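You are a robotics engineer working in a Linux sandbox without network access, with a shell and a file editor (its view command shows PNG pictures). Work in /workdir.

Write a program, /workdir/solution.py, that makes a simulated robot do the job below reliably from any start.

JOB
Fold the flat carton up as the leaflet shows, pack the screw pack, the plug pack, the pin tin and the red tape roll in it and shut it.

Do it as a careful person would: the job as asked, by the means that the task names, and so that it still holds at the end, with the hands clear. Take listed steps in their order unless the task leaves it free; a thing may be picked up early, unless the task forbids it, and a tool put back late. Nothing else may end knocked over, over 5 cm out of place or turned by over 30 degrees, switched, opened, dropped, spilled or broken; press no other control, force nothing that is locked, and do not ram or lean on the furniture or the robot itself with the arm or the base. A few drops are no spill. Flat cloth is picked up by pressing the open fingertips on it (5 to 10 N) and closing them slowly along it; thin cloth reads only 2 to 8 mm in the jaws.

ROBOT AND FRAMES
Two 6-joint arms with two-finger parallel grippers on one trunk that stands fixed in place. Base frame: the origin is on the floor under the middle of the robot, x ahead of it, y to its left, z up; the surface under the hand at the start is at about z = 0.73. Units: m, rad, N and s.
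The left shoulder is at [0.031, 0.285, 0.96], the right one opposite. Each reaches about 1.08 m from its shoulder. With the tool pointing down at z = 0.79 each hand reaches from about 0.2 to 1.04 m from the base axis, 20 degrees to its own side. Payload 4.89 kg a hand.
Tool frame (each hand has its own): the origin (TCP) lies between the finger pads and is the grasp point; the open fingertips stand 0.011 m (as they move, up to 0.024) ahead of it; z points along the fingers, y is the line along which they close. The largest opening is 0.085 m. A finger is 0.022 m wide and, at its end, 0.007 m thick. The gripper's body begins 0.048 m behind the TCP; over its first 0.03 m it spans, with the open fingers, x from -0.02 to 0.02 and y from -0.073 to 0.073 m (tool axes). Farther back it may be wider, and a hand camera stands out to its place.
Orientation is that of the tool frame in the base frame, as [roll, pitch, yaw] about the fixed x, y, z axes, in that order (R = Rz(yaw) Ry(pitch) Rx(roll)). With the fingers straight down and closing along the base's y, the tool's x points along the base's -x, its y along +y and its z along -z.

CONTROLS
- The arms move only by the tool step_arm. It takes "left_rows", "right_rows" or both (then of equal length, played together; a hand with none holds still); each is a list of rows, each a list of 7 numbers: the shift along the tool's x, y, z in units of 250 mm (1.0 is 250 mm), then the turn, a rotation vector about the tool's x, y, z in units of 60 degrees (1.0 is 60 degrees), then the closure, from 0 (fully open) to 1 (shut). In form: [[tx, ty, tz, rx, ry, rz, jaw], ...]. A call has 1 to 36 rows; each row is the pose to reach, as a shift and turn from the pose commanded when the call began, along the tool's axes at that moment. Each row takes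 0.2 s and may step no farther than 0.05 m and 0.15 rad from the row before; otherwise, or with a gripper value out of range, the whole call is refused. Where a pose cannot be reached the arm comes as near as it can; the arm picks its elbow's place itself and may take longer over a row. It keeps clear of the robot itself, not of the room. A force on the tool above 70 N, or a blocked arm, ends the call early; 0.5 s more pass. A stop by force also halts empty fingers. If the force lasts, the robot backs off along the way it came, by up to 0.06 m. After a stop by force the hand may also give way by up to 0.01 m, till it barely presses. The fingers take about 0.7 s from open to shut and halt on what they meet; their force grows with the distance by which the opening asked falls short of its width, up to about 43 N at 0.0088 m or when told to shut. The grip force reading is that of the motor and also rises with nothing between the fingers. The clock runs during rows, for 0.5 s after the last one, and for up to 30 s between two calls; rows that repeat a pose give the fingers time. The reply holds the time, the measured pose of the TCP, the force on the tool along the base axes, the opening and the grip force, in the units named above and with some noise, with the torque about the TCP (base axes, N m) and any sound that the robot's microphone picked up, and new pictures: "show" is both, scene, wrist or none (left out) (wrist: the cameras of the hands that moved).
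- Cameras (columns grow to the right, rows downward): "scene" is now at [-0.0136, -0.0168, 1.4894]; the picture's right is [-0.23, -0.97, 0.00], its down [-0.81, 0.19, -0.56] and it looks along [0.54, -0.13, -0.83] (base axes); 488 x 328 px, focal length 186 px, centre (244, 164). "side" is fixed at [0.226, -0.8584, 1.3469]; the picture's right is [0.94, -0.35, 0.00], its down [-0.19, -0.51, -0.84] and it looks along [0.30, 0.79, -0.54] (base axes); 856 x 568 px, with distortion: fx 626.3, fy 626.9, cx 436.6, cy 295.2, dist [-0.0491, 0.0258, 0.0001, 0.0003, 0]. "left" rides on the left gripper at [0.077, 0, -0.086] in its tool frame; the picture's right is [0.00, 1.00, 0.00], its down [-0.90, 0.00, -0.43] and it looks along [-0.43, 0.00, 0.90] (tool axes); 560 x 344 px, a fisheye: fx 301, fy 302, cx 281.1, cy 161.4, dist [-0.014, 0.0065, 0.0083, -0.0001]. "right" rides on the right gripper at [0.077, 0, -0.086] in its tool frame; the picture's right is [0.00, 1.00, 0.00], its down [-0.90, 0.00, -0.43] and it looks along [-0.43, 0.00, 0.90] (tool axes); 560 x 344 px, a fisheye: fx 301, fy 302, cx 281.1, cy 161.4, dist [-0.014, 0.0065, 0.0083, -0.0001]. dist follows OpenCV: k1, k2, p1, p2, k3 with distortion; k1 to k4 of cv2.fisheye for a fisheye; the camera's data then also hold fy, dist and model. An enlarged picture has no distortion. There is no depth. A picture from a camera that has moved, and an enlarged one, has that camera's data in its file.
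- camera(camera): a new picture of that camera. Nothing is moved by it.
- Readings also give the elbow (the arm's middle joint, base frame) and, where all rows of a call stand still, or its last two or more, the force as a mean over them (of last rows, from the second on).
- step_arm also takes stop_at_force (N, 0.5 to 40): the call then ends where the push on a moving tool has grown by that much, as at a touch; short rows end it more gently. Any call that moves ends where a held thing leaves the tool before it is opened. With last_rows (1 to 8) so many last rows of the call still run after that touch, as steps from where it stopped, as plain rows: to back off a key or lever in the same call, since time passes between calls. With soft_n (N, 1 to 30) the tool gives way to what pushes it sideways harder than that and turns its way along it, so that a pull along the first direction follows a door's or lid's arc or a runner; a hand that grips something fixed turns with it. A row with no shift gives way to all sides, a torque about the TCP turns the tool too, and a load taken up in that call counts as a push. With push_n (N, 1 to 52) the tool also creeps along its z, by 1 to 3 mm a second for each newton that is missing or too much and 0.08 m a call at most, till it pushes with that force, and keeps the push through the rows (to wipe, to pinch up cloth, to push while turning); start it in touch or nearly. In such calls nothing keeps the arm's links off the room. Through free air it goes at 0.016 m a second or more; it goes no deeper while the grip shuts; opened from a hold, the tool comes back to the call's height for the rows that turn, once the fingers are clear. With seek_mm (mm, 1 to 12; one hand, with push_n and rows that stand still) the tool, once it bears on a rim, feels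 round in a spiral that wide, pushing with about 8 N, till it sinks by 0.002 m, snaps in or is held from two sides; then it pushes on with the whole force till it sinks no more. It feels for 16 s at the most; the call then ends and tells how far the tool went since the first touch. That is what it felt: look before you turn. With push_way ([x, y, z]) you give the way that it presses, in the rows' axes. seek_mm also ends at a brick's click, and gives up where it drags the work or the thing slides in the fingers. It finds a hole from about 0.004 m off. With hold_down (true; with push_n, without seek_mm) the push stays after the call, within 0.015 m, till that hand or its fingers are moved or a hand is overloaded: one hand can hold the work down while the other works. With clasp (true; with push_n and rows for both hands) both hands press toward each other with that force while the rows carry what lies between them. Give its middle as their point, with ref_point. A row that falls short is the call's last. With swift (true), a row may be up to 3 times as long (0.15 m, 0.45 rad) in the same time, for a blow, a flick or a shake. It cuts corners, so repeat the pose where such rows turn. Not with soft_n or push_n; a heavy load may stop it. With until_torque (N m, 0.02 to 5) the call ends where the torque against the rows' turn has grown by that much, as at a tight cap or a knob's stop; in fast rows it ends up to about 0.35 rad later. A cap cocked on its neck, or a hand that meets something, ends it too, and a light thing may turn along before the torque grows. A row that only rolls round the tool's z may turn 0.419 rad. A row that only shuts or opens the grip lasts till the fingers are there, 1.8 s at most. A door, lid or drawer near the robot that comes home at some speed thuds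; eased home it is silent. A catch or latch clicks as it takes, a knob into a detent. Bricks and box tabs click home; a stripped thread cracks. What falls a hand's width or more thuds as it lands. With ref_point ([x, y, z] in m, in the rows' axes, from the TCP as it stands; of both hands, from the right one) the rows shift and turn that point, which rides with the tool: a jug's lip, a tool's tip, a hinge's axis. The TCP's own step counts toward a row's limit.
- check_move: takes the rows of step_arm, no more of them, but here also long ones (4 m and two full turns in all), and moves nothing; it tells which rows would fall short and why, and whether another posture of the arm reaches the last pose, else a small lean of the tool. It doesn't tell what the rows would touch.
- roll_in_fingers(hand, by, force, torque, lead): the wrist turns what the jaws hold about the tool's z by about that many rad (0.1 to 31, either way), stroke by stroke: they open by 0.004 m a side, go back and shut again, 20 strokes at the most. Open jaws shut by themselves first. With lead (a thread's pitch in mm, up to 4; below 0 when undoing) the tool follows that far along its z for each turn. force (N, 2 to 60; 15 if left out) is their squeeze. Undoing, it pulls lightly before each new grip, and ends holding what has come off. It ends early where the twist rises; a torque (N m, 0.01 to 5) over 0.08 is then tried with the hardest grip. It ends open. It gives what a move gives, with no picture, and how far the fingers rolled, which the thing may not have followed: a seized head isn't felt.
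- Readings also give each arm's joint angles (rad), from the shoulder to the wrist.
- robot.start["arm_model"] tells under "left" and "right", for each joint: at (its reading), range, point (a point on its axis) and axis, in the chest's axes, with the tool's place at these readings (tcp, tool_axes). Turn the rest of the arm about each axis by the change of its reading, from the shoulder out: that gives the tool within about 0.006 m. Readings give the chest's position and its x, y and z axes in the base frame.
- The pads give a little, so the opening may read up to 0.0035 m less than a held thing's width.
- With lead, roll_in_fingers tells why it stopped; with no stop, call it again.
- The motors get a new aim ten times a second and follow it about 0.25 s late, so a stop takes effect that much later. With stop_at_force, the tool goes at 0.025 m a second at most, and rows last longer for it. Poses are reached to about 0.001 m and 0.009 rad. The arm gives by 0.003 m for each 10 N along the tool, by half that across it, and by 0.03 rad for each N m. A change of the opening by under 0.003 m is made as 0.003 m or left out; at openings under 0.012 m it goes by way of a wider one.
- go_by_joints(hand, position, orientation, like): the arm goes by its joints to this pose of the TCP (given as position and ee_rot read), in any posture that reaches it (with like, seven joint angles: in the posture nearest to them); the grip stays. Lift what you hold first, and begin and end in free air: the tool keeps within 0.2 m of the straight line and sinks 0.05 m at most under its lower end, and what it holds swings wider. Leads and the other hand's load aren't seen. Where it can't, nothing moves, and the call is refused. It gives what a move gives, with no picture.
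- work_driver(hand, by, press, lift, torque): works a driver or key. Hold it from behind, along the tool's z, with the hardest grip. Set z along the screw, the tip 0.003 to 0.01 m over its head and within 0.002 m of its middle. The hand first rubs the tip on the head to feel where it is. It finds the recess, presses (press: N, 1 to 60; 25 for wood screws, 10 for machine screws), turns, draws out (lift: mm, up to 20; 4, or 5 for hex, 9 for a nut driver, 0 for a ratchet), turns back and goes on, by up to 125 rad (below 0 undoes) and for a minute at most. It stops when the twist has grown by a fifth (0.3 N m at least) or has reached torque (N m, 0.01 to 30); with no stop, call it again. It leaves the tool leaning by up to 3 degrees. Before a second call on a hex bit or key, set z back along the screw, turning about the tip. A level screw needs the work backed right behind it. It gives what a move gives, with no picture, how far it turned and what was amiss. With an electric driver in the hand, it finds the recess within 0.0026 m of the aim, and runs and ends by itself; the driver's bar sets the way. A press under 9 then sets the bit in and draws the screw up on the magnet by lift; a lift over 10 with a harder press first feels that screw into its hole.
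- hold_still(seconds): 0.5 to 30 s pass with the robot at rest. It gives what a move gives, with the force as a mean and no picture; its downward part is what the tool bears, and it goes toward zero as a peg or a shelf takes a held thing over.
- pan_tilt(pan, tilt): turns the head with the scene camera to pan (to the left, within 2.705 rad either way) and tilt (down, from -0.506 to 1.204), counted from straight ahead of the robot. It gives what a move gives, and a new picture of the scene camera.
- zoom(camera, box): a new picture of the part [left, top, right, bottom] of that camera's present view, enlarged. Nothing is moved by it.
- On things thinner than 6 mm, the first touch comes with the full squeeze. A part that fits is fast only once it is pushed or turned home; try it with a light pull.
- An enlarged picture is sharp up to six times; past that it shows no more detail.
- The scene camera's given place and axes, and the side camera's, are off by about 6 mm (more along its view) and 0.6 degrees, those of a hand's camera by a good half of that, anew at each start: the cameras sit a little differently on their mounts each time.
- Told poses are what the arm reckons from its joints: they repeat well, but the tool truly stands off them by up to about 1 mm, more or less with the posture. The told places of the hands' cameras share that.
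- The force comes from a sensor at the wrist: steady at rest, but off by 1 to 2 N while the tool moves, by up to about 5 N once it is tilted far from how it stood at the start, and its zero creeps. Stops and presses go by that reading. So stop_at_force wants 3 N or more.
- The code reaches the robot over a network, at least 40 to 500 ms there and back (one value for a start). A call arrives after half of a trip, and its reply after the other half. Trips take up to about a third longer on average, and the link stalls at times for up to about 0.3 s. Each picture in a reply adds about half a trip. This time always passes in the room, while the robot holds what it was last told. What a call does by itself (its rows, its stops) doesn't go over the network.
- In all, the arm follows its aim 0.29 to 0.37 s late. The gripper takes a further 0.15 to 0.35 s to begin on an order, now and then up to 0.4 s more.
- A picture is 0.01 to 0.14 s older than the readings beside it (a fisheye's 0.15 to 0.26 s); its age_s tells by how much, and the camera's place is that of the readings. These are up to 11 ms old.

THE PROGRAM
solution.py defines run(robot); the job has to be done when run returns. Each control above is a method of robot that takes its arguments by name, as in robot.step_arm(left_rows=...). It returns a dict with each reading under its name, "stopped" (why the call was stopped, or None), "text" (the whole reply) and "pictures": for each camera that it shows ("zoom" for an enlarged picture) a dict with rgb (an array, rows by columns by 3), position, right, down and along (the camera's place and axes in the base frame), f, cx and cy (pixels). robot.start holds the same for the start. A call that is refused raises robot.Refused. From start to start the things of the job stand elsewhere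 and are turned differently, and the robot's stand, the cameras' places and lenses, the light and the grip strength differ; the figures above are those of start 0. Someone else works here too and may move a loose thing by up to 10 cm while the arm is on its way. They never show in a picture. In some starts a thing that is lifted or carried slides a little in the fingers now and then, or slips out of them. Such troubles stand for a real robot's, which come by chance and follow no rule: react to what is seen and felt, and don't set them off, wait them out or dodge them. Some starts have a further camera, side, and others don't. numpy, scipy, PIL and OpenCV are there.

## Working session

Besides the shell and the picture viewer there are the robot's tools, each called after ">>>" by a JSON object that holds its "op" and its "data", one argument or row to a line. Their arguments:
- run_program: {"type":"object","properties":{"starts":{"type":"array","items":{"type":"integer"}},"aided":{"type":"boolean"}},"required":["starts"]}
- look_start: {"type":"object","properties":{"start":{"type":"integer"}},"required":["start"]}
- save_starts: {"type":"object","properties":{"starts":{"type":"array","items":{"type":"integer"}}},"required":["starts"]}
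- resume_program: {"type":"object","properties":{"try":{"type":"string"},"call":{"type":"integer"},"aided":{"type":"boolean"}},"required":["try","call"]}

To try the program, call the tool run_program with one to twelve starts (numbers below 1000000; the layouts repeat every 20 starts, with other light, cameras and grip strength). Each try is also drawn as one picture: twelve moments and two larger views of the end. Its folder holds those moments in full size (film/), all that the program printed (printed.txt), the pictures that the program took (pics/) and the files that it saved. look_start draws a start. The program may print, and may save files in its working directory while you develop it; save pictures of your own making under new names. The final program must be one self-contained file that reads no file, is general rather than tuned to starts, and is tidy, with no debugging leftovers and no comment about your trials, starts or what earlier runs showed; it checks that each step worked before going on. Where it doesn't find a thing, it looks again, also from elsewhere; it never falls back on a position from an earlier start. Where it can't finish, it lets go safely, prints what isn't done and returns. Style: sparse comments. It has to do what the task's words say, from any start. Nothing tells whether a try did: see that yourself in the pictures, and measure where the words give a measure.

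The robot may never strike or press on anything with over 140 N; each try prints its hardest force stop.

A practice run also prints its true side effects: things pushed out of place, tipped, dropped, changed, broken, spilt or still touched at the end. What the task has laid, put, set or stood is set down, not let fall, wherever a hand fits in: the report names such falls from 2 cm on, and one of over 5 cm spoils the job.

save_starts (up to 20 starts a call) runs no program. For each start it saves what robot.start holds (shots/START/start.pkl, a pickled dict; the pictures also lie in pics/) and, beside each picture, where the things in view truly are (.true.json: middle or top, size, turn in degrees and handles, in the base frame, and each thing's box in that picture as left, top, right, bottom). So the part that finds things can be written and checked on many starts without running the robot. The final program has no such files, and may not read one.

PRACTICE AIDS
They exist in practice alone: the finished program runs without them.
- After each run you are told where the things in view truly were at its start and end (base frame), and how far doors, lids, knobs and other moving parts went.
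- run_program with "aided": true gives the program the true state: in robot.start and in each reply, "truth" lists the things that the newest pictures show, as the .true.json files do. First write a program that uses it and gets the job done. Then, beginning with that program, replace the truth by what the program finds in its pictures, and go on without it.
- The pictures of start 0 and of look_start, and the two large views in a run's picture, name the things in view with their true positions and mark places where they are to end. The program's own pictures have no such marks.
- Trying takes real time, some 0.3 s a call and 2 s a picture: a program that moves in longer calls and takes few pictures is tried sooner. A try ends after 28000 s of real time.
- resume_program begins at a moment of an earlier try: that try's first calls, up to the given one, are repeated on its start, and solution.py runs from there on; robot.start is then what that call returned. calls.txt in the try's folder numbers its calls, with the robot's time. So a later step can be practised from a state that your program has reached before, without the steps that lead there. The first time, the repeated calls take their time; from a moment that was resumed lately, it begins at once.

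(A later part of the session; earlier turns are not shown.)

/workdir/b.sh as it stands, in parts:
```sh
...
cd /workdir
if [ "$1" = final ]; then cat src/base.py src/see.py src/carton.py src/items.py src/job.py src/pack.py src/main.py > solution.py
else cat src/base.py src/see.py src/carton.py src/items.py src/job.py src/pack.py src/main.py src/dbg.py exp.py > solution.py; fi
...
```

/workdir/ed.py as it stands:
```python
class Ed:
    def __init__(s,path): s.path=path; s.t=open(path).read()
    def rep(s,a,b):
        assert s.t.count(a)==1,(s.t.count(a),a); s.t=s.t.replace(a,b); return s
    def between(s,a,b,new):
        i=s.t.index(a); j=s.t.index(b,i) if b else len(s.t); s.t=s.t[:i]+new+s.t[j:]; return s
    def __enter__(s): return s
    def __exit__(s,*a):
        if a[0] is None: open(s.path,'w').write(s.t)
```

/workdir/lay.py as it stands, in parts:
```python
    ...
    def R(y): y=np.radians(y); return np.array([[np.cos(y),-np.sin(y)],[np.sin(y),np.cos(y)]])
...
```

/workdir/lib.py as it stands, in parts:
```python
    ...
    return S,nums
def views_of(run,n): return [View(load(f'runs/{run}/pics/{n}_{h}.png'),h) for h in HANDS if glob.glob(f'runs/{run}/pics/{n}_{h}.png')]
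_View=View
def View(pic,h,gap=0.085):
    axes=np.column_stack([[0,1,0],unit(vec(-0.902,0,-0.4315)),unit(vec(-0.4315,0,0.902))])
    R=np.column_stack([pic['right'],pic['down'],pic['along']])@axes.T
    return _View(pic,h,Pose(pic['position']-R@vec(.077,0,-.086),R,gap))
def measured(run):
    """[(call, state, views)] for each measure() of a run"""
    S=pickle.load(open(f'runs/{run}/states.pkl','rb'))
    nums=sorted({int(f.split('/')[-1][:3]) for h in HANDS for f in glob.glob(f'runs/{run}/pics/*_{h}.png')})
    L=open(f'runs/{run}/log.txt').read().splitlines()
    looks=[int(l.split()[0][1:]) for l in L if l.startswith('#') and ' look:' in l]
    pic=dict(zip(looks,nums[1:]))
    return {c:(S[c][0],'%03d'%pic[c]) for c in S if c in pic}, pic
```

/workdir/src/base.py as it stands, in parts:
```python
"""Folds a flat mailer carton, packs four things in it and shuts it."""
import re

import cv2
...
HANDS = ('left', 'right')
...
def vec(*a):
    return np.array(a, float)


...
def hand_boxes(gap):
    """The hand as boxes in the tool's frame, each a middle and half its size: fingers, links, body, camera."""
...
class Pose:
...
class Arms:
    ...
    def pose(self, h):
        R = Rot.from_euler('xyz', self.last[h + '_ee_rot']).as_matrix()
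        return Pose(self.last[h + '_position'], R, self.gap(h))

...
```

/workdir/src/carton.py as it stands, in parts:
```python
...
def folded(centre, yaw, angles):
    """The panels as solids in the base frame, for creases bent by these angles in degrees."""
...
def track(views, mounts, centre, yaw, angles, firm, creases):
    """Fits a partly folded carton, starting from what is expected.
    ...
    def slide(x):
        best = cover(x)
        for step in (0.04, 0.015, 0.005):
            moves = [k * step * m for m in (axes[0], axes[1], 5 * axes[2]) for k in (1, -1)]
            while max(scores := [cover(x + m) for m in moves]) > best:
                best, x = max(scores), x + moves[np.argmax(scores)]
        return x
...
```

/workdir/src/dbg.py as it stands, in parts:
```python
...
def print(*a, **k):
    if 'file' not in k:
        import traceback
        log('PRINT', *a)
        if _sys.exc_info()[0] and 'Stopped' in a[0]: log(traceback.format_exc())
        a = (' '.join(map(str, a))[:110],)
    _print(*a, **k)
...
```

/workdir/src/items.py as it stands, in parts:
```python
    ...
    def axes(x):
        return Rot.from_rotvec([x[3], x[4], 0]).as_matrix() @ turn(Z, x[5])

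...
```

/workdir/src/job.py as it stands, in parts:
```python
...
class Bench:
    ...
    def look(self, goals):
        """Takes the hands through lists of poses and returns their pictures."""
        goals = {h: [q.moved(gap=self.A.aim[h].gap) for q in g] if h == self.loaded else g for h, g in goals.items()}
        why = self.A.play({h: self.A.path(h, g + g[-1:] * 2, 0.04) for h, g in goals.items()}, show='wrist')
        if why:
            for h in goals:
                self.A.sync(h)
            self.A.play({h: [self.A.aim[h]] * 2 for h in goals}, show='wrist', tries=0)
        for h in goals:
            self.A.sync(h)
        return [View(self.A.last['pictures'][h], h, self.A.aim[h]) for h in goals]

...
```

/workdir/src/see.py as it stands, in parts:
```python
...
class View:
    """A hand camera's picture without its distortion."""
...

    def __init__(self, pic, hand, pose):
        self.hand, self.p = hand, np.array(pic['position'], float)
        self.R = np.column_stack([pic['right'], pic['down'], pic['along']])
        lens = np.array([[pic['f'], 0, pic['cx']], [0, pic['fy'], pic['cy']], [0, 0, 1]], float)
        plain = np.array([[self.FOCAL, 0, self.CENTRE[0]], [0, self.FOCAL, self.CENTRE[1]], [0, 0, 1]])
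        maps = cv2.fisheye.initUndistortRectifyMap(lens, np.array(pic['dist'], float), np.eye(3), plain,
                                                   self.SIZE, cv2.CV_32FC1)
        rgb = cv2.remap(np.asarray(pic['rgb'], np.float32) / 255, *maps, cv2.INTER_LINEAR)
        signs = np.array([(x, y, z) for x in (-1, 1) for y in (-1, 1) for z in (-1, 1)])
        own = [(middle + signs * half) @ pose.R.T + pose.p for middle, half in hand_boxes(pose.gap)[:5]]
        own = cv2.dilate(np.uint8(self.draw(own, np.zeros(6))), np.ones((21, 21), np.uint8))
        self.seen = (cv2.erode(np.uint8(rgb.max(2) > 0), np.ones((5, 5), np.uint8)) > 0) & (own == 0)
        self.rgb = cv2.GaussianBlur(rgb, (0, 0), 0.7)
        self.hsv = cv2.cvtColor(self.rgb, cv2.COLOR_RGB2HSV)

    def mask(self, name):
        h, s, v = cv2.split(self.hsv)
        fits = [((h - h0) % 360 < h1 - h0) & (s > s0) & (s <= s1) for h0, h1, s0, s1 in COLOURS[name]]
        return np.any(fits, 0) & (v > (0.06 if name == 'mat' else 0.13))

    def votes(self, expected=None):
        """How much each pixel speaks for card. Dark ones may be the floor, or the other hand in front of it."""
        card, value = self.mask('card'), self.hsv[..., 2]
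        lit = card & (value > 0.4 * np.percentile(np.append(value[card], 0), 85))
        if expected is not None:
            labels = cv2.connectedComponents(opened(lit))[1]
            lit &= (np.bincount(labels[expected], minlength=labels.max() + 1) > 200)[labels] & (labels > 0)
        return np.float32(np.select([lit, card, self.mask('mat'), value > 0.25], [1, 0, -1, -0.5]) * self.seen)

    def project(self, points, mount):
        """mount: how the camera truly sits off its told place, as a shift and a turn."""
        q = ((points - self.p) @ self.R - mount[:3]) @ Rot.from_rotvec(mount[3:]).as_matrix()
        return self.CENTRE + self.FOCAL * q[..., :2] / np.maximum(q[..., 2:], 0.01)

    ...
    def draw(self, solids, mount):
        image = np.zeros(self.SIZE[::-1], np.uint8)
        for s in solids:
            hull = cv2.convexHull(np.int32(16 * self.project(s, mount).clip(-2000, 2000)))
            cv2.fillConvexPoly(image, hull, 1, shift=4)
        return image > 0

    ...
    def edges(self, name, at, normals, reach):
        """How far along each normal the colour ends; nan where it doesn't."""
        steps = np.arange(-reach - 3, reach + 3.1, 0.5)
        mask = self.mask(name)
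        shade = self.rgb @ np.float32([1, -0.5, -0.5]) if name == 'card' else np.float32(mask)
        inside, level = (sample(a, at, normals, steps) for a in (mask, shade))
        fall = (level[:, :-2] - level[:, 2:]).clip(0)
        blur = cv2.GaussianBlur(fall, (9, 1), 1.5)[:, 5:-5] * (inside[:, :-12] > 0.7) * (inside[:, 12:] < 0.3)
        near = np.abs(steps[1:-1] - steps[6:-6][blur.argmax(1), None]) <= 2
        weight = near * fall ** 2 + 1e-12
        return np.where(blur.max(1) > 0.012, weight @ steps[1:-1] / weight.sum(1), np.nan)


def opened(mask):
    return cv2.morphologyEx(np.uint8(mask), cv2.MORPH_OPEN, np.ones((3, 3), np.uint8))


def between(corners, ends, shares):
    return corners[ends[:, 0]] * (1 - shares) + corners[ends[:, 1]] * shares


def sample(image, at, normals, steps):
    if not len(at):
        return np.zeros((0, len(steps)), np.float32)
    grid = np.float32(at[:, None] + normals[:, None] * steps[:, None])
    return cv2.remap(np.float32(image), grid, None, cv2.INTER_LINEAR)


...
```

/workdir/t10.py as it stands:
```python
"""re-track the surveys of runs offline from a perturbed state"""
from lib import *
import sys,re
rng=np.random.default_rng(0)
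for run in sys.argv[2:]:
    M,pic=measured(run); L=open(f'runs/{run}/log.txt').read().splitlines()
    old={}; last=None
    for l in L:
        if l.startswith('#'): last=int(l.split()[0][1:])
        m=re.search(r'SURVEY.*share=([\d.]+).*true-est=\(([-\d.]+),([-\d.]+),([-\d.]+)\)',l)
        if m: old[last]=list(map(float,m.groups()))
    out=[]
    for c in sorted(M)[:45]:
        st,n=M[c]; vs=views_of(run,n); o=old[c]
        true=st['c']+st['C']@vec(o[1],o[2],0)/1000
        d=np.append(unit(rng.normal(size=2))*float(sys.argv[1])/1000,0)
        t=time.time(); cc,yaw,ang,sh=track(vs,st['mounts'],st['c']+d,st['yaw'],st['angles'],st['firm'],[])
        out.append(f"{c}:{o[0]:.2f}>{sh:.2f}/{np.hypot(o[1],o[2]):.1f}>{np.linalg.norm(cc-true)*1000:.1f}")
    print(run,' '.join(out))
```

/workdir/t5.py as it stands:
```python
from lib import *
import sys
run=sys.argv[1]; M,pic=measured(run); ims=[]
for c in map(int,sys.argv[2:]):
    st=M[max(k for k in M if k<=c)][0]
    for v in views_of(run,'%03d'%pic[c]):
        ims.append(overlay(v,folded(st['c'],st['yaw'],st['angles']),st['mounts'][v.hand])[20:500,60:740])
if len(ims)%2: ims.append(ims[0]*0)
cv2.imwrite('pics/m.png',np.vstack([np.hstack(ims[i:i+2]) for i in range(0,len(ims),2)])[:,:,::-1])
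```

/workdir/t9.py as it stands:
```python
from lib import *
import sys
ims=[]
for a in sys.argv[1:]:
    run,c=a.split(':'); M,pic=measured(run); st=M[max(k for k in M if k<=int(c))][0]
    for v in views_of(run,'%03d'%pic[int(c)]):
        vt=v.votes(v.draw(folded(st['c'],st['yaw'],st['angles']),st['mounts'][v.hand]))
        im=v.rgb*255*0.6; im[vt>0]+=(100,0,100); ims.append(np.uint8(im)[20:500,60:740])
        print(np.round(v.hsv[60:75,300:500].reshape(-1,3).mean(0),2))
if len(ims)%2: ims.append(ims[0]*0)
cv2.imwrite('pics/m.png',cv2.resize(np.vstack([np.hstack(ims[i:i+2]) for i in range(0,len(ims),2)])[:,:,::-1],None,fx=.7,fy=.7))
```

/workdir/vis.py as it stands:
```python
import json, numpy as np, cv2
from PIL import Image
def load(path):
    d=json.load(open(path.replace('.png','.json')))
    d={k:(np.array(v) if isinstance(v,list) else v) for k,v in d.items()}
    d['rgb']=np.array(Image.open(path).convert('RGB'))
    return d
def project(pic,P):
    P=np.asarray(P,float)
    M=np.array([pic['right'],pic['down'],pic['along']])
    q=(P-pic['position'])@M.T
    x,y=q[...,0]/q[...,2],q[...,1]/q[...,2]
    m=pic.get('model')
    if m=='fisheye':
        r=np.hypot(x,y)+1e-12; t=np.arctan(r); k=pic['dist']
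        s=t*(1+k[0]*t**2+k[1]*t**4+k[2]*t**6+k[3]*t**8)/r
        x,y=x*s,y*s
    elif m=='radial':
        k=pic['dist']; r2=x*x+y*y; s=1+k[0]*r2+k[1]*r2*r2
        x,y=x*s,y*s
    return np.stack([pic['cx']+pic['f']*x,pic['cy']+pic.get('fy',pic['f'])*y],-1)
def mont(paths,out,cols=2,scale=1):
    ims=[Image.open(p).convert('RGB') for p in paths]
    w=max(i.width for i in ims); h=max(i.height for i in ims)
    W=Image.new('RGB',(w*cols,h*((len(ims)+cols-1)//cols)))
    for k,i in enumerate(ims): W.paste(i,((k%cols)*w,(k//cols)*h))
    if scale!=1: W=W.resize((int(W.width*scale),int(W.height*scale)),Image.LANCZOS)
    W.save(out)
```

```bash
cd /workdir && python3 - <<'E'
from ed import Ed
with Ed('src/see.py') as e:
    e.between('    def votes(self','    def project(', '''    def lit(self):
        """Card without its darkest parts, which the floor resembles."""
        card, value = self.mask('card'), self.hsv[..., 2]
        return card & (value > 0.4 * np.percentile(np.append(value[card], 0), 85))

    def votes(self, expected=None):
        """How much each pixel speaks for card. Dark ones may be the other hand in front of it."""
        lit = self.lit()
        if expected is not None:
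            labels = cv2.connectedComponents(opened(lit))[1]
            lit &= (np.bincount(labels[expected], minlength=labels.max() + 1) > 200)[labels] & (labels > 0)
        cases = [lit, self.mask('card'), self.mask('mat'), self.hsv[..., 2] > 0.25]
        return np.float32(np.select(cases, [1, 0, -1, -0.5]) * self.seen)

''')
    e.rep('''        shade = self.rgb @ np.float32([1, -0.5, -0.5]) if name == 'card' else np.float32(mask)
        inside, level = (sample(a, at, normals, steps) for a in (mask, shade))
''','''        sure, shade = (self.lit(), self.rgb @ np.float32([1, -0.5, -0.5])) if name == 'card' else (mask, mask)
        inside, beyond, level = (sample(a, at, normals, steps) for a in (mask, sure, shade))
''')
    e.rep("(inside[:, 12:] < 0.3)","(beyond[:, 12:] < 0.3)")
    e.rep("    def mask(self, name):","    @functools.cache\n    def mask(self, name):")
    e.rep("    def lit(self):","    @functools.cache\n    def lit(self):")
    e.rep("            lit &= (np.b","            lit = lit & (np.b")
with Ed('src/see.py') as e:
    e.rep("    @functools.cache\n    def mask","    def mask"); e.rep("    @functools.cache\n    def lit","    def lit")
E
time python3 t10.py 2 044_start19 044_start8 044_start9 043_start7 044_start10; python3 t10.py 60 044_start19 044_start9
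```

```text
044_start19 11:0.06>0.81/0.3>0.8 12:0.06>0.80/0.3>0.6 13:0.12>0.81/0.3>0.8 15:0.93>0.95/0.1>0.2 16:0.92>0.93/1.0>1.0 20:0.06>0.79/1.0>0.7 21:0.07>0.79/1.0>0.9 22:0.10>0.82/1.0>0.9 24:0.93>0.95/0.4>0.4 25:0.82>0.85/0.6>0.6 29:0.07>0.79/0.6>0.7 30:0.06>0.79/0.6>0.6 31:0.09>0.83/0.6>0.9 33:0.93>0.94/0.4>0.4 34:0.90>0.90/0.6>0.6 38:0.06>0.78/0.6>0.7 39:0.07>0.80/0.6>0.5 40:0.10>0.82/0.6>0.9 42:0.94>0.95/0.4>0.4 43:0.91>0.92/0.6>0.6 44:0.88>0.90/0.6>0.6 48:0.07>0.78/0.4>0.3 49:0.07>0.79/0.4>0.2 50:0.10>0.81/0.4>0.4 52:0.93>0.95/0.6>0.6 53:0.87>0.88/0.4>0.4 57:0.06>0.80/0.4>0.2 58:0.07>0.79/0.4>0.4 59:0.11>0.81/0.4>0.5 61:0.92>0.94/0.4>0.4 62:0.92>0.92/0.4>0.4 66:0.05>0.80/0.4>0.2 67:0.07>0.79/0.4>0.4 68:0.12>0.82/0.4>0.1 70:0.93>0.94/0.4>0.4 71:0.88>0.90/0.1>0.0 75:0.07>0.79/0.1>0.3 76:0.07>0.80/0.1>0.1 77:0.11>0.81/0.1>0.9 79:0.93>0.95/0.6>0.6 80:0.88>0.89/0.5>0.4 81:0.90>0.92/0.1>0.2 85:0.07>0.80/0.1>0.2 86:0.07>0.78/0.1>0.2 87:0.12>0.83/0.1>0.3
044_start8 11:0.80>0.79/0.6>0.6 32:0.79>0.80/0.6>0.6 52:0.80>0.81/0.7>0.7 58:0.80>0.81/0.6>0.6 64:0.76>0.75/0.6>0.6 69:0.84>0.83/0.7>0.7 88:0.87>0.87/0.8>0.8 111:0.85>0.86/0.7>0.6 113:0.97>0.97/0.6>0.6 121:0.88>0.86/0.4>0.4 126:0.89>0.89/0.3>0.3 138:0.86>0.86/1.0>1.0 143:0.86>0.86/1.6>1.5 148:0.95>0.96/0.6>0.6 160:0.93>0.94/0.3>0.3 171:0.70>0.67/1.5>1.3 176:0.91>0.92/0.5>0.5 189:0.44>0.48/0.5>2.3 190:0.85>0.84/0.4>0.3 195:0.88>0.91/0.3>0.2 213:0.91>0.91/1.1>1.1 227:0.97>0.97/1.1>1.1 245:0.79>0.79/0.5>0.5 246:0.78>0.78/0.5>0.6 247:0.74>0.94/0.6>1.0 280:0.79>0.75/0.6>0.7 281:0.86>0.88/0.6>0.6 314:0.91>0.92/0.8>0.8 315:0.94>0.95/0.9>0.9 348:0.92>0.92/0.6>0.6 349:0.93>0.94/0.6>0.6
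044_start9 11:0.80>0.81/0.4>0.4 32:0.81>0.80/0.9>0.9 51:0.81>0.81/0.4>0.4 58:0.83>0.83/0.3>0.3 65:0.81>0.81/0.4>0.4 70:0.85>0.84/0.3>0.3 89:0.86>0.86/0.4>0.5 112:0.80>0.81/0.4>0.4 114:0.96>0.97/0.3>0.3 122:0.88>0.88/0.4>0.4 127:0.86>0.85/0.1>0.1 139:0.84>0.84/1.0>1.0 144:0.85>0.85/0.6>0.6 149:0.92>0.92/0.9>0.9 161:0.88>0.88/0.4>0.4 170:0.78>0.70/0.8>0.7 175:0.86>0.87/0.7>0.7 184:0.51>0.47/4.0>3.9 189:0.93>0.94/1.0>1.0 199:0.52>0.57/1.2>1.2 204:0.97>0.93/1.2>1.3 214:0.37>0.35/1.2>1.1 215:0.85>0.85/1.2>1.2 220:0.96>0.96/1.1>1.1 221:0.95>0.94/0.5>0.5 241:0.97>0.98/0.4>0.4
043_start7 11:0.81>0.81/0.2>0.2 31:0.81>0.80/0.1>0.1 51:0.82>0.82/0.1>0.1 57:0.82>0.81/0.4>0.4 63:0.80>0.81/0.2>0.2 68:0.85>0.85/0.1>0.1 88:0.88>0.88/0.4>0.5 111:0.85>0.87/0.4>0.4 113:0.97>0.96/1.9>1.9 121:0.90>0.90/1.9>1.9 126:0.87>0.87/0.5>0.5 138:0.97>0.98/1.5>1.5 144:0.96>0.96/0.8>0.8 149:0.99>0.99/0.2>0.2 161:0.88>0.90/0.8>0.8 170:0.78>0.70/1.4>1.3 175:1.00>1.00/0.8>0.8 184:0.59>0.56/1.9>2.0 189:0.99>0.99/0.9>0.9 190:0.98>0.99/1.7>1.7 200:0.01>0.01/229.4>229.6 201:0.03>0.03/229.4>233.4 202:0.03>0.03/229.4>189.7 203:0.04>0.05/230.1>236.5 207:0.41>0.42/1.1>1.2 208:0.75>0.75/1.5>1.5 213:0.70>0.73/1.8>1.8 222:0.54>0.59/3.3>3.4 227:0.72>0.76/1.4>1.4 228:0.81>0.82/1.5>1.5 229:0.69>0.73/1.6>1.6 239:0.53>0.35/4.0>6.4 244:0.72>0.80/1.5>1.5 245:0.76>0.80/0.6>0.6 266:0.87>0.85/2.8>2.8 267:0.86>0.84/1.7>1.7 268:0.85>0.84/1.7>1.7 276:0.71>0.73/1.4>1.4 277:0.76>0.79/1.7>1.6 278:0.69>0.71/1.7>1.7 303:0.74>0.77/1.6>1.6 304:0.75>0.80/1.6>1.6 305:0.67>0.67/1.6>1.6 328:0.71>0.70/1.2>1.2 329:0.81>0.84/1.7>1.7
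044_start10 11:0.81>0.81/0.2>0.2 32:0.81>0.81/0.6>0.7 54:0.80>0.80/0.6>0.6 60:0.81>0.81/0.3>0.3 66:0.77>0.78/0.4>0.4 71:0.86>0.85/0.2>0.2 90:0.87>0.88/0.5>0.4 113:0.73>0.85/0.4>0.6 115:0.95>0.96/1.1>1.0 123:0.90>0.90/1.1>1.1 128:0.88>0.88/1.0>1.0 140:0.98>0.97/1.4>1.4 145:0.81>0.81/1.7>1.8 150:0.82>0.83/1.3>1.3 155:0.87>0.88/2.3>2.3 167:0.90>0.90/0.6>0.7 176:0.65>0.70/0.9>0.6 181:0.91>0.91/0.8>0.8 191:0.62>0.64/1.7>1.6 196:0.92>0.91/0.4>0.3 206:0.93>0.93/1.2>1.2 207:0.92>0.92/1.3>1.4 208:0.92>0.93/1.4>1.4 219:0.74>0.71/2.1>2.2 224:0.94>0.96/1.6>1.6 234:0.64>0.44/2.2>2.3 239:0.89>0.92/1.5>1.5 240:0.92>0.92/0.5>0.5
044_start19 11:0.06>0.81/0.3>0.8 12:0.06>0.80/0.3>0.6 13:0.12>0.12/0.3>32.8 15:0.93>0.95/0.1>0.2 16:0.92>0.92/1.0>0.9 20:0.06>0.10/1.0>28.5 21:0.07>0.08/1.0>47.4 22:0.10>0.11/1.0>22.4 24:0.93>0.95/0.4>0.4 25:0.82>0.43/0.6>1.2 29:0.07>0.24/0.6>52.4 30:0.06>0.08/0.6>34.8 31:0.09>0.18/0.6>9.5 33:0.93>0.95/0.4>0.4 34:0.90>0.90/0.6>0.6 38:0.06>0.10/0.6>28.2 39:0.07>0.09/0.6>28.9 40:0.10>0.10/0.6>34.1 42:0.94>0.95/0.4>0.4 43:0.91>0.92/0.6>0.6 44:0.88>0.90/0.6>0.6 48:0.07>0.77/0.4>0.3 49:0.07>0.79/0.4>0.2 50:0.10>0.11/0.4>16.7 52:0.93>0.95/0.6>0.6 53:0.87>0.55/0.4>1.0 57:0.06>0.80/0.4>0.2 58:0.07>0.09/0.4>35.1 59:0.11>0.11/0.4>33.0 61:0.92>0.94/0.4>0.4 62:0.92>0.39/0.4>4.1 66:0.05>0.80/0.4>0.2 67:0.07>0.79/0.4>0.4 68:0.12>0.14/0.4>72.0 70:0.93>0.94/0.4>0.4 71:0.88>0.91/0.1>0.1 75:0.07>0.78/0.1>0.3 76:0.07>0.80/0.1>0.1 77:0.11>0.10/0.1>18.9 79:0.93>0.95/0.6>0.6 80:0.88>0.33/0.5>3.7 81:0.90>0.91/0.1>0.2 85:0.07>0.10/0.1>29.6 86:0.07>0.78/0.1>0.2 87:0.12>0.10/0.1>33.8
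044_start9 11:0.80>0.81/0.4>0.4 32:0.81>0.80/0.9>0.9 51:0.81>0.81/0.4>0.4 58:0.83>0.83/0.3>0.3 65:0.81>0.81/0.4>0.4 70:0.85>0.84/0.3>0.3 89:0.86>0.86/0.4>0.5 112:0.80>0.82/0.4>0.4 114:0.96>0.96/0.3>0.3 122:0.88>0.88/0.4>0.4 127:0.86>0.85/0.1>0.1 139:0.84>0.84/1.0>1.0 144:0.85>0.85/0.6>0.6 149:0.92>0.92/0.9>0.9 161:0.88>0.88/0.4>0.4 170:0.78>0.69/0.8>0.7 175:0.86>0.86/0.7>0.7 184:0.51>0.46/4.0>3.9 189:0.93>0.61/1.0>42.1 199:0.52>0.11/1.2>81.2 204:0.97>0.68/1.2>27.1 214:0.37>0.21/1.2>14.2 215:0.85>0.85/1.2>1.2 220:0.96>0.95/1.1>1.1 221:0.95>0.95/0.5>0.5 241:0.97>0.98/0.4>0.4
real	1m32.566s
user	1m32.831s
sys	0m0.584s
```

```bash
cd /workdir && python3 - <<'E'
from lib import *
M,pic=measured('044_start19')
ims=[]
for run,c in (('044_start19',13),('044_start19',20),('044_start9',189),('044_start9',204)):
    M,pic=measured(run); st,n=M[c]
    v=views_of(run,n)[0]
    vt=v.votes(v.draw(folded(st['c'],st['yaw'],st['angles']),st['mounts'][v.hand]))
    print(np.percentile(v.hsv[...,2][v.mask('card')],[2,10,50,85]))
    ims.append(np.hstack([np.uint8(v.rgb*255),np.repeat(np.uint8((vt+1)*127)[...,None],3,2)])[40:480])
cv2.imwrite('pics/m.png',cv2.resize(np.vstack(ims)[:,:,::-1],None,fx=.55,fy=.55))
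E
```

```text
[0.19047468 0.26800136 0.58163109 0.84385187]
[0.18287928 0.24232467 0.5748049  0.76998514]
[0.17081707 0.24995311 0.47288746 0.74070108]
[0.1436221  0.1946892  0.37077412 0.59518507]
```

View /workdir/pics/m.png

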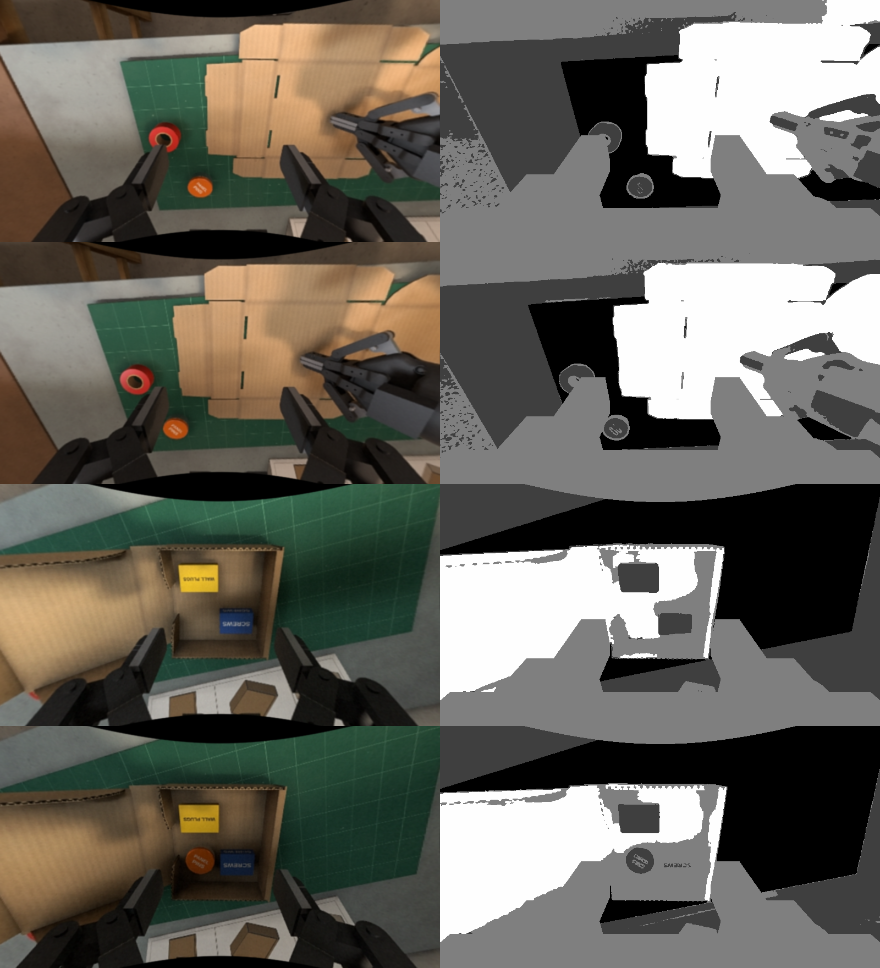

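```bash
cd /workdir && python3 - <<'E'
from ed import Ed
with Ed('src/carton.py') as e:
    e.rep("            moves = [k * step * m for m in (axes[0], axes[1], 5 * axes[2]) for k in (1, -1)]\n",
          "            moves = [step * vec(*k) * (1, 1, 4) @ axes[:3] for k in itertools.product((-1, 0, 1), repeat=3)]\n")
    e.rep("for step in (0.04, 0.015, 0.005):","for step in (0.04, 0.02, 0.008, 0.004):")
with Ed('src/base.py') as e:
    e.rep("import re\n","import itertools\nimport re\n")
with Ed('src/see.py') as e:
    e.rep("np.array([(x, y, z) for x in (-1, 1) for y in (-1, 1) for z in (-1, 1)])","np.array(list(itertools.product((-1, 1), repeat=3)))")
E
time python3 t10.py 60 044_start19 044_start9
```

```text
044_start19 11:0.06>0.81/0.3>0.8 12:0.06>0.80/0.3>0.6 13:0.12>0.10/0.3>33.3 15:0.93>0.95/0.1>0.2 16:0.92>0.93/1.0>1.0 20:0.06>0.07/1.0>35.2 21:0.07>0.08/1.0>47.4 22:0.10>0.11/1.0>25.1 24:0.93>0.95/0.4>0.4 25:0.82>0.85/0.6>0.6 29:0.07>0.24/0.6>52.4 30:0.06>0.07/0.6>34.9 31:0.09>0.09/0.6>34.4 33:0.93>0.95/0.4>0.4 34:0.90>0.90/0.6>0.6 38:0.06>0.10/0.6>28.3 39:0.07>0.09/0.6>28.9 40:0.10>0.12/0.6>32.4 42:0.94>0.95/0.4>0.4 43:0.91>0.92/0.6>0.6 44:0.88>0.89/0.6>0.6 48:0.07>0.78/0.4>0.3 49:0.07>0.80/0.4>0.2 50:0.10>0.13/0.4>32.2 52:0.93>0.95/0.6>0.6 53:0.87>0.88/0.4>0.4 57:0.06>0.80/0.4>0.2 58:0.07>0.08/0.4>22.1 59:0.11>0.10/0.4>33.3 61:0.92>0.94/0.4>0.4 62:0.92>0.92/0.4>0.4 66:0.05>0.80/0.4>0.2 67:0.07>0.78/0.4>0.4 68:0.12>0.14/0.4>72.0 70:0.93>0.94/0.4>0.4 71:0.88>0.89/0.1>0.0 75:0.07>0.78/0.1>0.3 76:0.07>0.80/0.1>0.1 77:0.11>0.12/0.1>16.8 79:0.93>0.95/0.6>0.6 80:0.88>0.48/0.5>1.3 81:0.90>0.93/0.1>0.2 85:0.07>0.07/0.1>35.4 86:0.07>0.78/0.1>0.2 87:0.12>0.09/0.1>25.3
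044_start9 11:0.80>0.81/0.4>0.4 32:0.81>0.81/0.9>0.9 51:0.81>0.81/0.4>0.4 58:0.83>0.83/0.3>0.3 65:0.81>0.81/0.4>0.4 70:0.85>0.84/0.3>0.3 89:0.86>0.87/0.4>0.5 112:0.80>0.82/0.4>0.4 114:0.96>0.96/0.3>0.3 122:0.88>0.88/0.4>0.4 127:0.86>0.85/0.1>0.1 139:0.84>0.84/1.0>1.0 144:0.85>0.85/0.6>0.6 149:0.92>0.92/0.9>0.9 161:0.88>0.88/0.4>0.4 170:0.78>0.69/0.8>0.7 175:0.86>0.87/0.7>0.7 184:0.51>0.29/4.0>9.8 189:0.93>0.94/1.0>1.0 199:0.52>0.58/1.2>1.0 204:0.97>0.94/1.2>1.3 214:0.37>0.33/1.2>10.6 215:0.85>0.85/1.2>1.2 220:0.96>0.95/1.1>1.1 221:0.95>0.95/0.5>0.5 241:0.97>0.98/0.4>0.4
real	0m55.981s
user	0m56.182s
sys	0m0.316s
```

```bash
cd /workdir && python3 - <<'E'
from lib import *
M,pic=measured('044_start19')
st,n=M[20]; vs=views_of('044_start19',n); v=vs[0]; m=st['mounts'][v.hand]
for d in ((0.06,0),(-0.06,0),(0,0.06),(0,-0.06),(.04,.04),(-.04,.04),(.04,-.04),(-.04,-.04)):
    c=st['c']+vec(*d,0)
    cc,yaw,ang,sh=track(vs,st['mounts'],c,st['yaw'],st['angles'],st['firm'],[])
    vt=v.votes(v.draw(folded(c,st['yaw'],{}),m))
    print(d,np.round((cc-st['c'])*1000),round(np.degrees(yaw-st['yaw']),1),round(sh,2),vt[v.draw(folded(cc,yaw,{}),m)].sum(),vt[v.draw(folded(st['c'],st['yaw'],{}),m)].sum())
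E
```

```text
(0.06, 0) [1. 0. 0.] -0.0 0.79 88197.5 88429.5
(-0.06, 0) [-29.  -3.   0.] 19.7 0.1 89051.5 88429.5
(0, 0.06) [1. 0. 0.] -0.0 0.79 88197.5 88429.5
(0, -0.06) [1. 0. 0.] -0.0 0.79 88197.5 88429.5
(0.04, 0.04) [1. 0. 0.] -0.0 0.79 88197.5 88429.5
(-0.04, 0.04) [1. 0. 0.] -0.0 0.79 88197.5 88429.5
(0.04, -0.04) [1. 0. 0.] -0.0 0.79 88197.5 88429.5
(-0.04, -0.04) [1. 0. 0.] -0.0 0.79 88197.5 88429.5
```

```bash
cd /workdir && python3 - <<'E'
from ed import Ed
with Ed('src/see.py') as e:
    e.rep("def __init__(self, pic, hand, pose):","def __init__(self, pic, hand, poses):")
    e.between("        own = [(middle","        self.rgb = cv2.Gauss",'''        hands = [(middle + signs * half) @ q.R.T + q.p for h, q in poses.items()
                 for middle, half in hand_boxes(q.gap)[:5 if h == hand else 7]]
        hands = [box for box in hands if ((box - self.p) @ self.R[:, 2]).max() > 0.02]
        hidden = cv2.dilate(np.uint8(self.draw(hands, np.zeros(6))), np.ones((21, 21), np.uint8))
        self.seen = (cv2.erode(np.uint8(rgb.max(2) > 0), np.ones((5, 5), np.uint8)) > 0) & (hidden == 0)
''')
with Ed('src/job.py') as e:
    e.rep("View(self.A.last['pictures'][h], h, self.A.aim[h])","View(self.A.last['pictures'][h], h, {k: self.A.pose(k) for k in HANDS})")
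with Ed('lib.py') as e:
    e.rep("def views_of(run,n): return [View(load(f'runs/{run}/pics/{n}_{h}.png'),h) for h","def views_of(run,n,aims={}): return [View(load(f'runs/{run}/pics/{n}_{h}.png'),h,aims=aims) for h")
    e.rep("def View(pic,h,gap=0.085):","def View(pic,h,gap=0.085,aims={}):")
    e.rep("return _View(pic,h,Pose(pic['position']-R@vec(.077,0,-.086),R,gap))","return _View(pic,h,{h:Pose(pic['position']-R@vec(.077,0,-.086),R,gap)}|{k:Pose(*a) for k,a in aims.items()})")
    e.rep("return {c:(S[c][0],'%03d'%pic[c])","AIMS.update({c:S[c][1] for c in S})\n    return {c:(S[c][0],'%03d'%pic[c])")
    e.rep("def measured(run):","AIMS={}\ndef measured(run):")
with Ed('t10.py') as e: e.rep("views_of(run,n)","views_of(run,n,AIMS[c])")
with Ed('t5.py') as e: e.rep("views_of(run,'%03d'%pic[c])","views_of(run,'%03d'%pic[c],AIMS.get(c,{}))")
with Ed('t9.py') as e: e.rep("views_of(run,'%03d'%pic[int(c)])","views_of(run,'%03d'%pic[int(c)],AIMS.get(int(c),{}))")
E
time python3 t10.py 60 044_start19;  python3 t10.py 2 044_start9 044_start10; python3 t9.py 044_start19:20 044_start9:32 044_start9:139 044_start9:149 044_start9:122
```

```text
044_start19 11:0.06>0.99/0.3>0.8 12:0.06>0.97/0.3>0.6 13:0.12>0.13/0.3>27.2 15:0.93>0.95/0.1>0.2 16:0.92>0.93/1.0>1.0 20:0.06>0.13/1.0>29.3 21:0.07>0.12/1.0>28.8 22:0.10>0.13/1.0>24.1 24:0.93>0.95/0.4>0.4 25:0.82>0.85/0.6>0.6 29:0.07>0.28/0.6>52.3 30:0.06>0.11/0.6>28.9 31:0.09>0.13/0.6>30.2 33:0.93>0.95/0.4>0.4 34:0.90>0.90/0.6>0.6 38:0.06>0.13/0.6>29.3 39:0.07>0.13/0.6>29.8 40:0.10>0.11/0.6>27.4 42:0.94>0.95/0.4>0.4 43:0.91>0.92/0.6>0.6 44:0.88>0.90/0.6>0.6 48:0.07>0.95/0.4>0.3 49:0.07>0.97/0.4>0.2 50:0.10>0.12/0.4>18.0 52:0.93>0.95/0.6>0.6 53:0.87>0.89/0.4>0.4 57:0.06>0.98/0.4>0.2 58:0.07>0.12/0.4>29.1 59:0.11>0.13/0.4>26.5 61:0.92>0.94/0.4>0.4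 62:0.92>0.92/0.4>0.4 66:0.05>0.98/0.4>0.2 67:0.07>0.96/0.4>0.4 68:0.12>0.16/0.4>72.0 70:0.93>0.94/0.4>0.4 71:0.88>0.89/0.1>0.0 75:0.07>0.96/0.1>0.3 76:0.07>0.98/0.1>0.1 77:0.11>0.94/0.1>0.9 79:0.93>0.95/0.6>0.6 80:0.88>0.58/0.5>0.9 81:0.90>0.93/0.1>0.1 85:0.07>0.14/0.1>27.0 86:0.07>0.95/0.1>0.2 87:0.12>0.11/0.1>27.0
044_start9 11:0.80>0.99/0.4>0.4 32:0.81>0.98/0.9>0.9 51:0.81>0.98/0.4>0.4 58:0.83>0.99/0.3>0.3 65:0.81>0.99/0.4>0.4 70:0.85>0.98/0.3>0.3 89:0.86>0.96/0.4>0.5 112:0.80>0.93/0.4>0.4 114:0.96>0.96/0.3>0.3 122:0.88>0.97/0.4>0.4 127:0.86>0.95/0.1>0.1 139:0.84>0.84/1.0>1.0 144:0.85>0.89/0.6>0.6 149:0.92>0.95/0.9>0.9 161:0.88>0.88/0.4>0.4 170:0.78>0.78/0.8>0.8 175:0.86>0.86/0.7>0.7 184:0.51>0.50/4.0>3.7 189:0.93>0.93/1.0>1.0 199:0.52>0.58/1.2>1.3 204:0.97>0.96/1.2>1.3 214:0.37>0.52/1.2>1.1 215:0.85>0.85/1.2>1.2 220:0.96>0.96/1.1>1.1 221:0.95>0.95/0.5>0.5 241:0.97>0.98/0.4>0.4
044_start10 11:0.81>0.99/0.2>0.2 32:0.81>1.00/0.6>0.7 54:0.80>0.98/0.6>0.6 60:0.81>0.97/0.3>0.3 66:0.77>0.95/0.4>0.4 71:0.86>0.98/0.2>0.2 90:0.87>0.98/0.5>0.4 113:0.73>0.95/0.4>0.6 115:0.95>0.96/1.1>1.0 123:0.90>0.99/1.1>1.1 128:0.88>0.99/1.0>1.0 140:0.98>0.97/1.4>1.4 145:0.81>0.86/1.7>1.8 150:0.82>0.88/1.3>1.3 155:0.87>0.94/2.3>2.3 167:0.90>0.90/0.6>0.7 176:0.65>0.83/0.9>0.7 181:0.91>0.91/0.8>0.8 191:0.62>0.66/1.7>1.7 196:0.92>0.93/0.4>0.3 206:0.93>0.93/1.2>1.2 207:0.92>0.93/1.3>1.4 208:0.92>0.92/1.4>1.4 219:0.74>0.75/2.1>2.1 224:0.94>0.93/1.6>1.6 234:0.64>0.64/2.2>2.3 239:0.89>0.90/1.5>1.5 240:0.92>0.92/0.5>0.5
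[17.3   0.18  0.11]
[91.7   0.28  0.17]
[86.74  0.25  0.17]
[72.65  0.17  0.2 ]
[4.808e+01 4.000e-02 1.800e-01]
real	0m31.998s
user	0m32.185s
sys	0m0.208s
```

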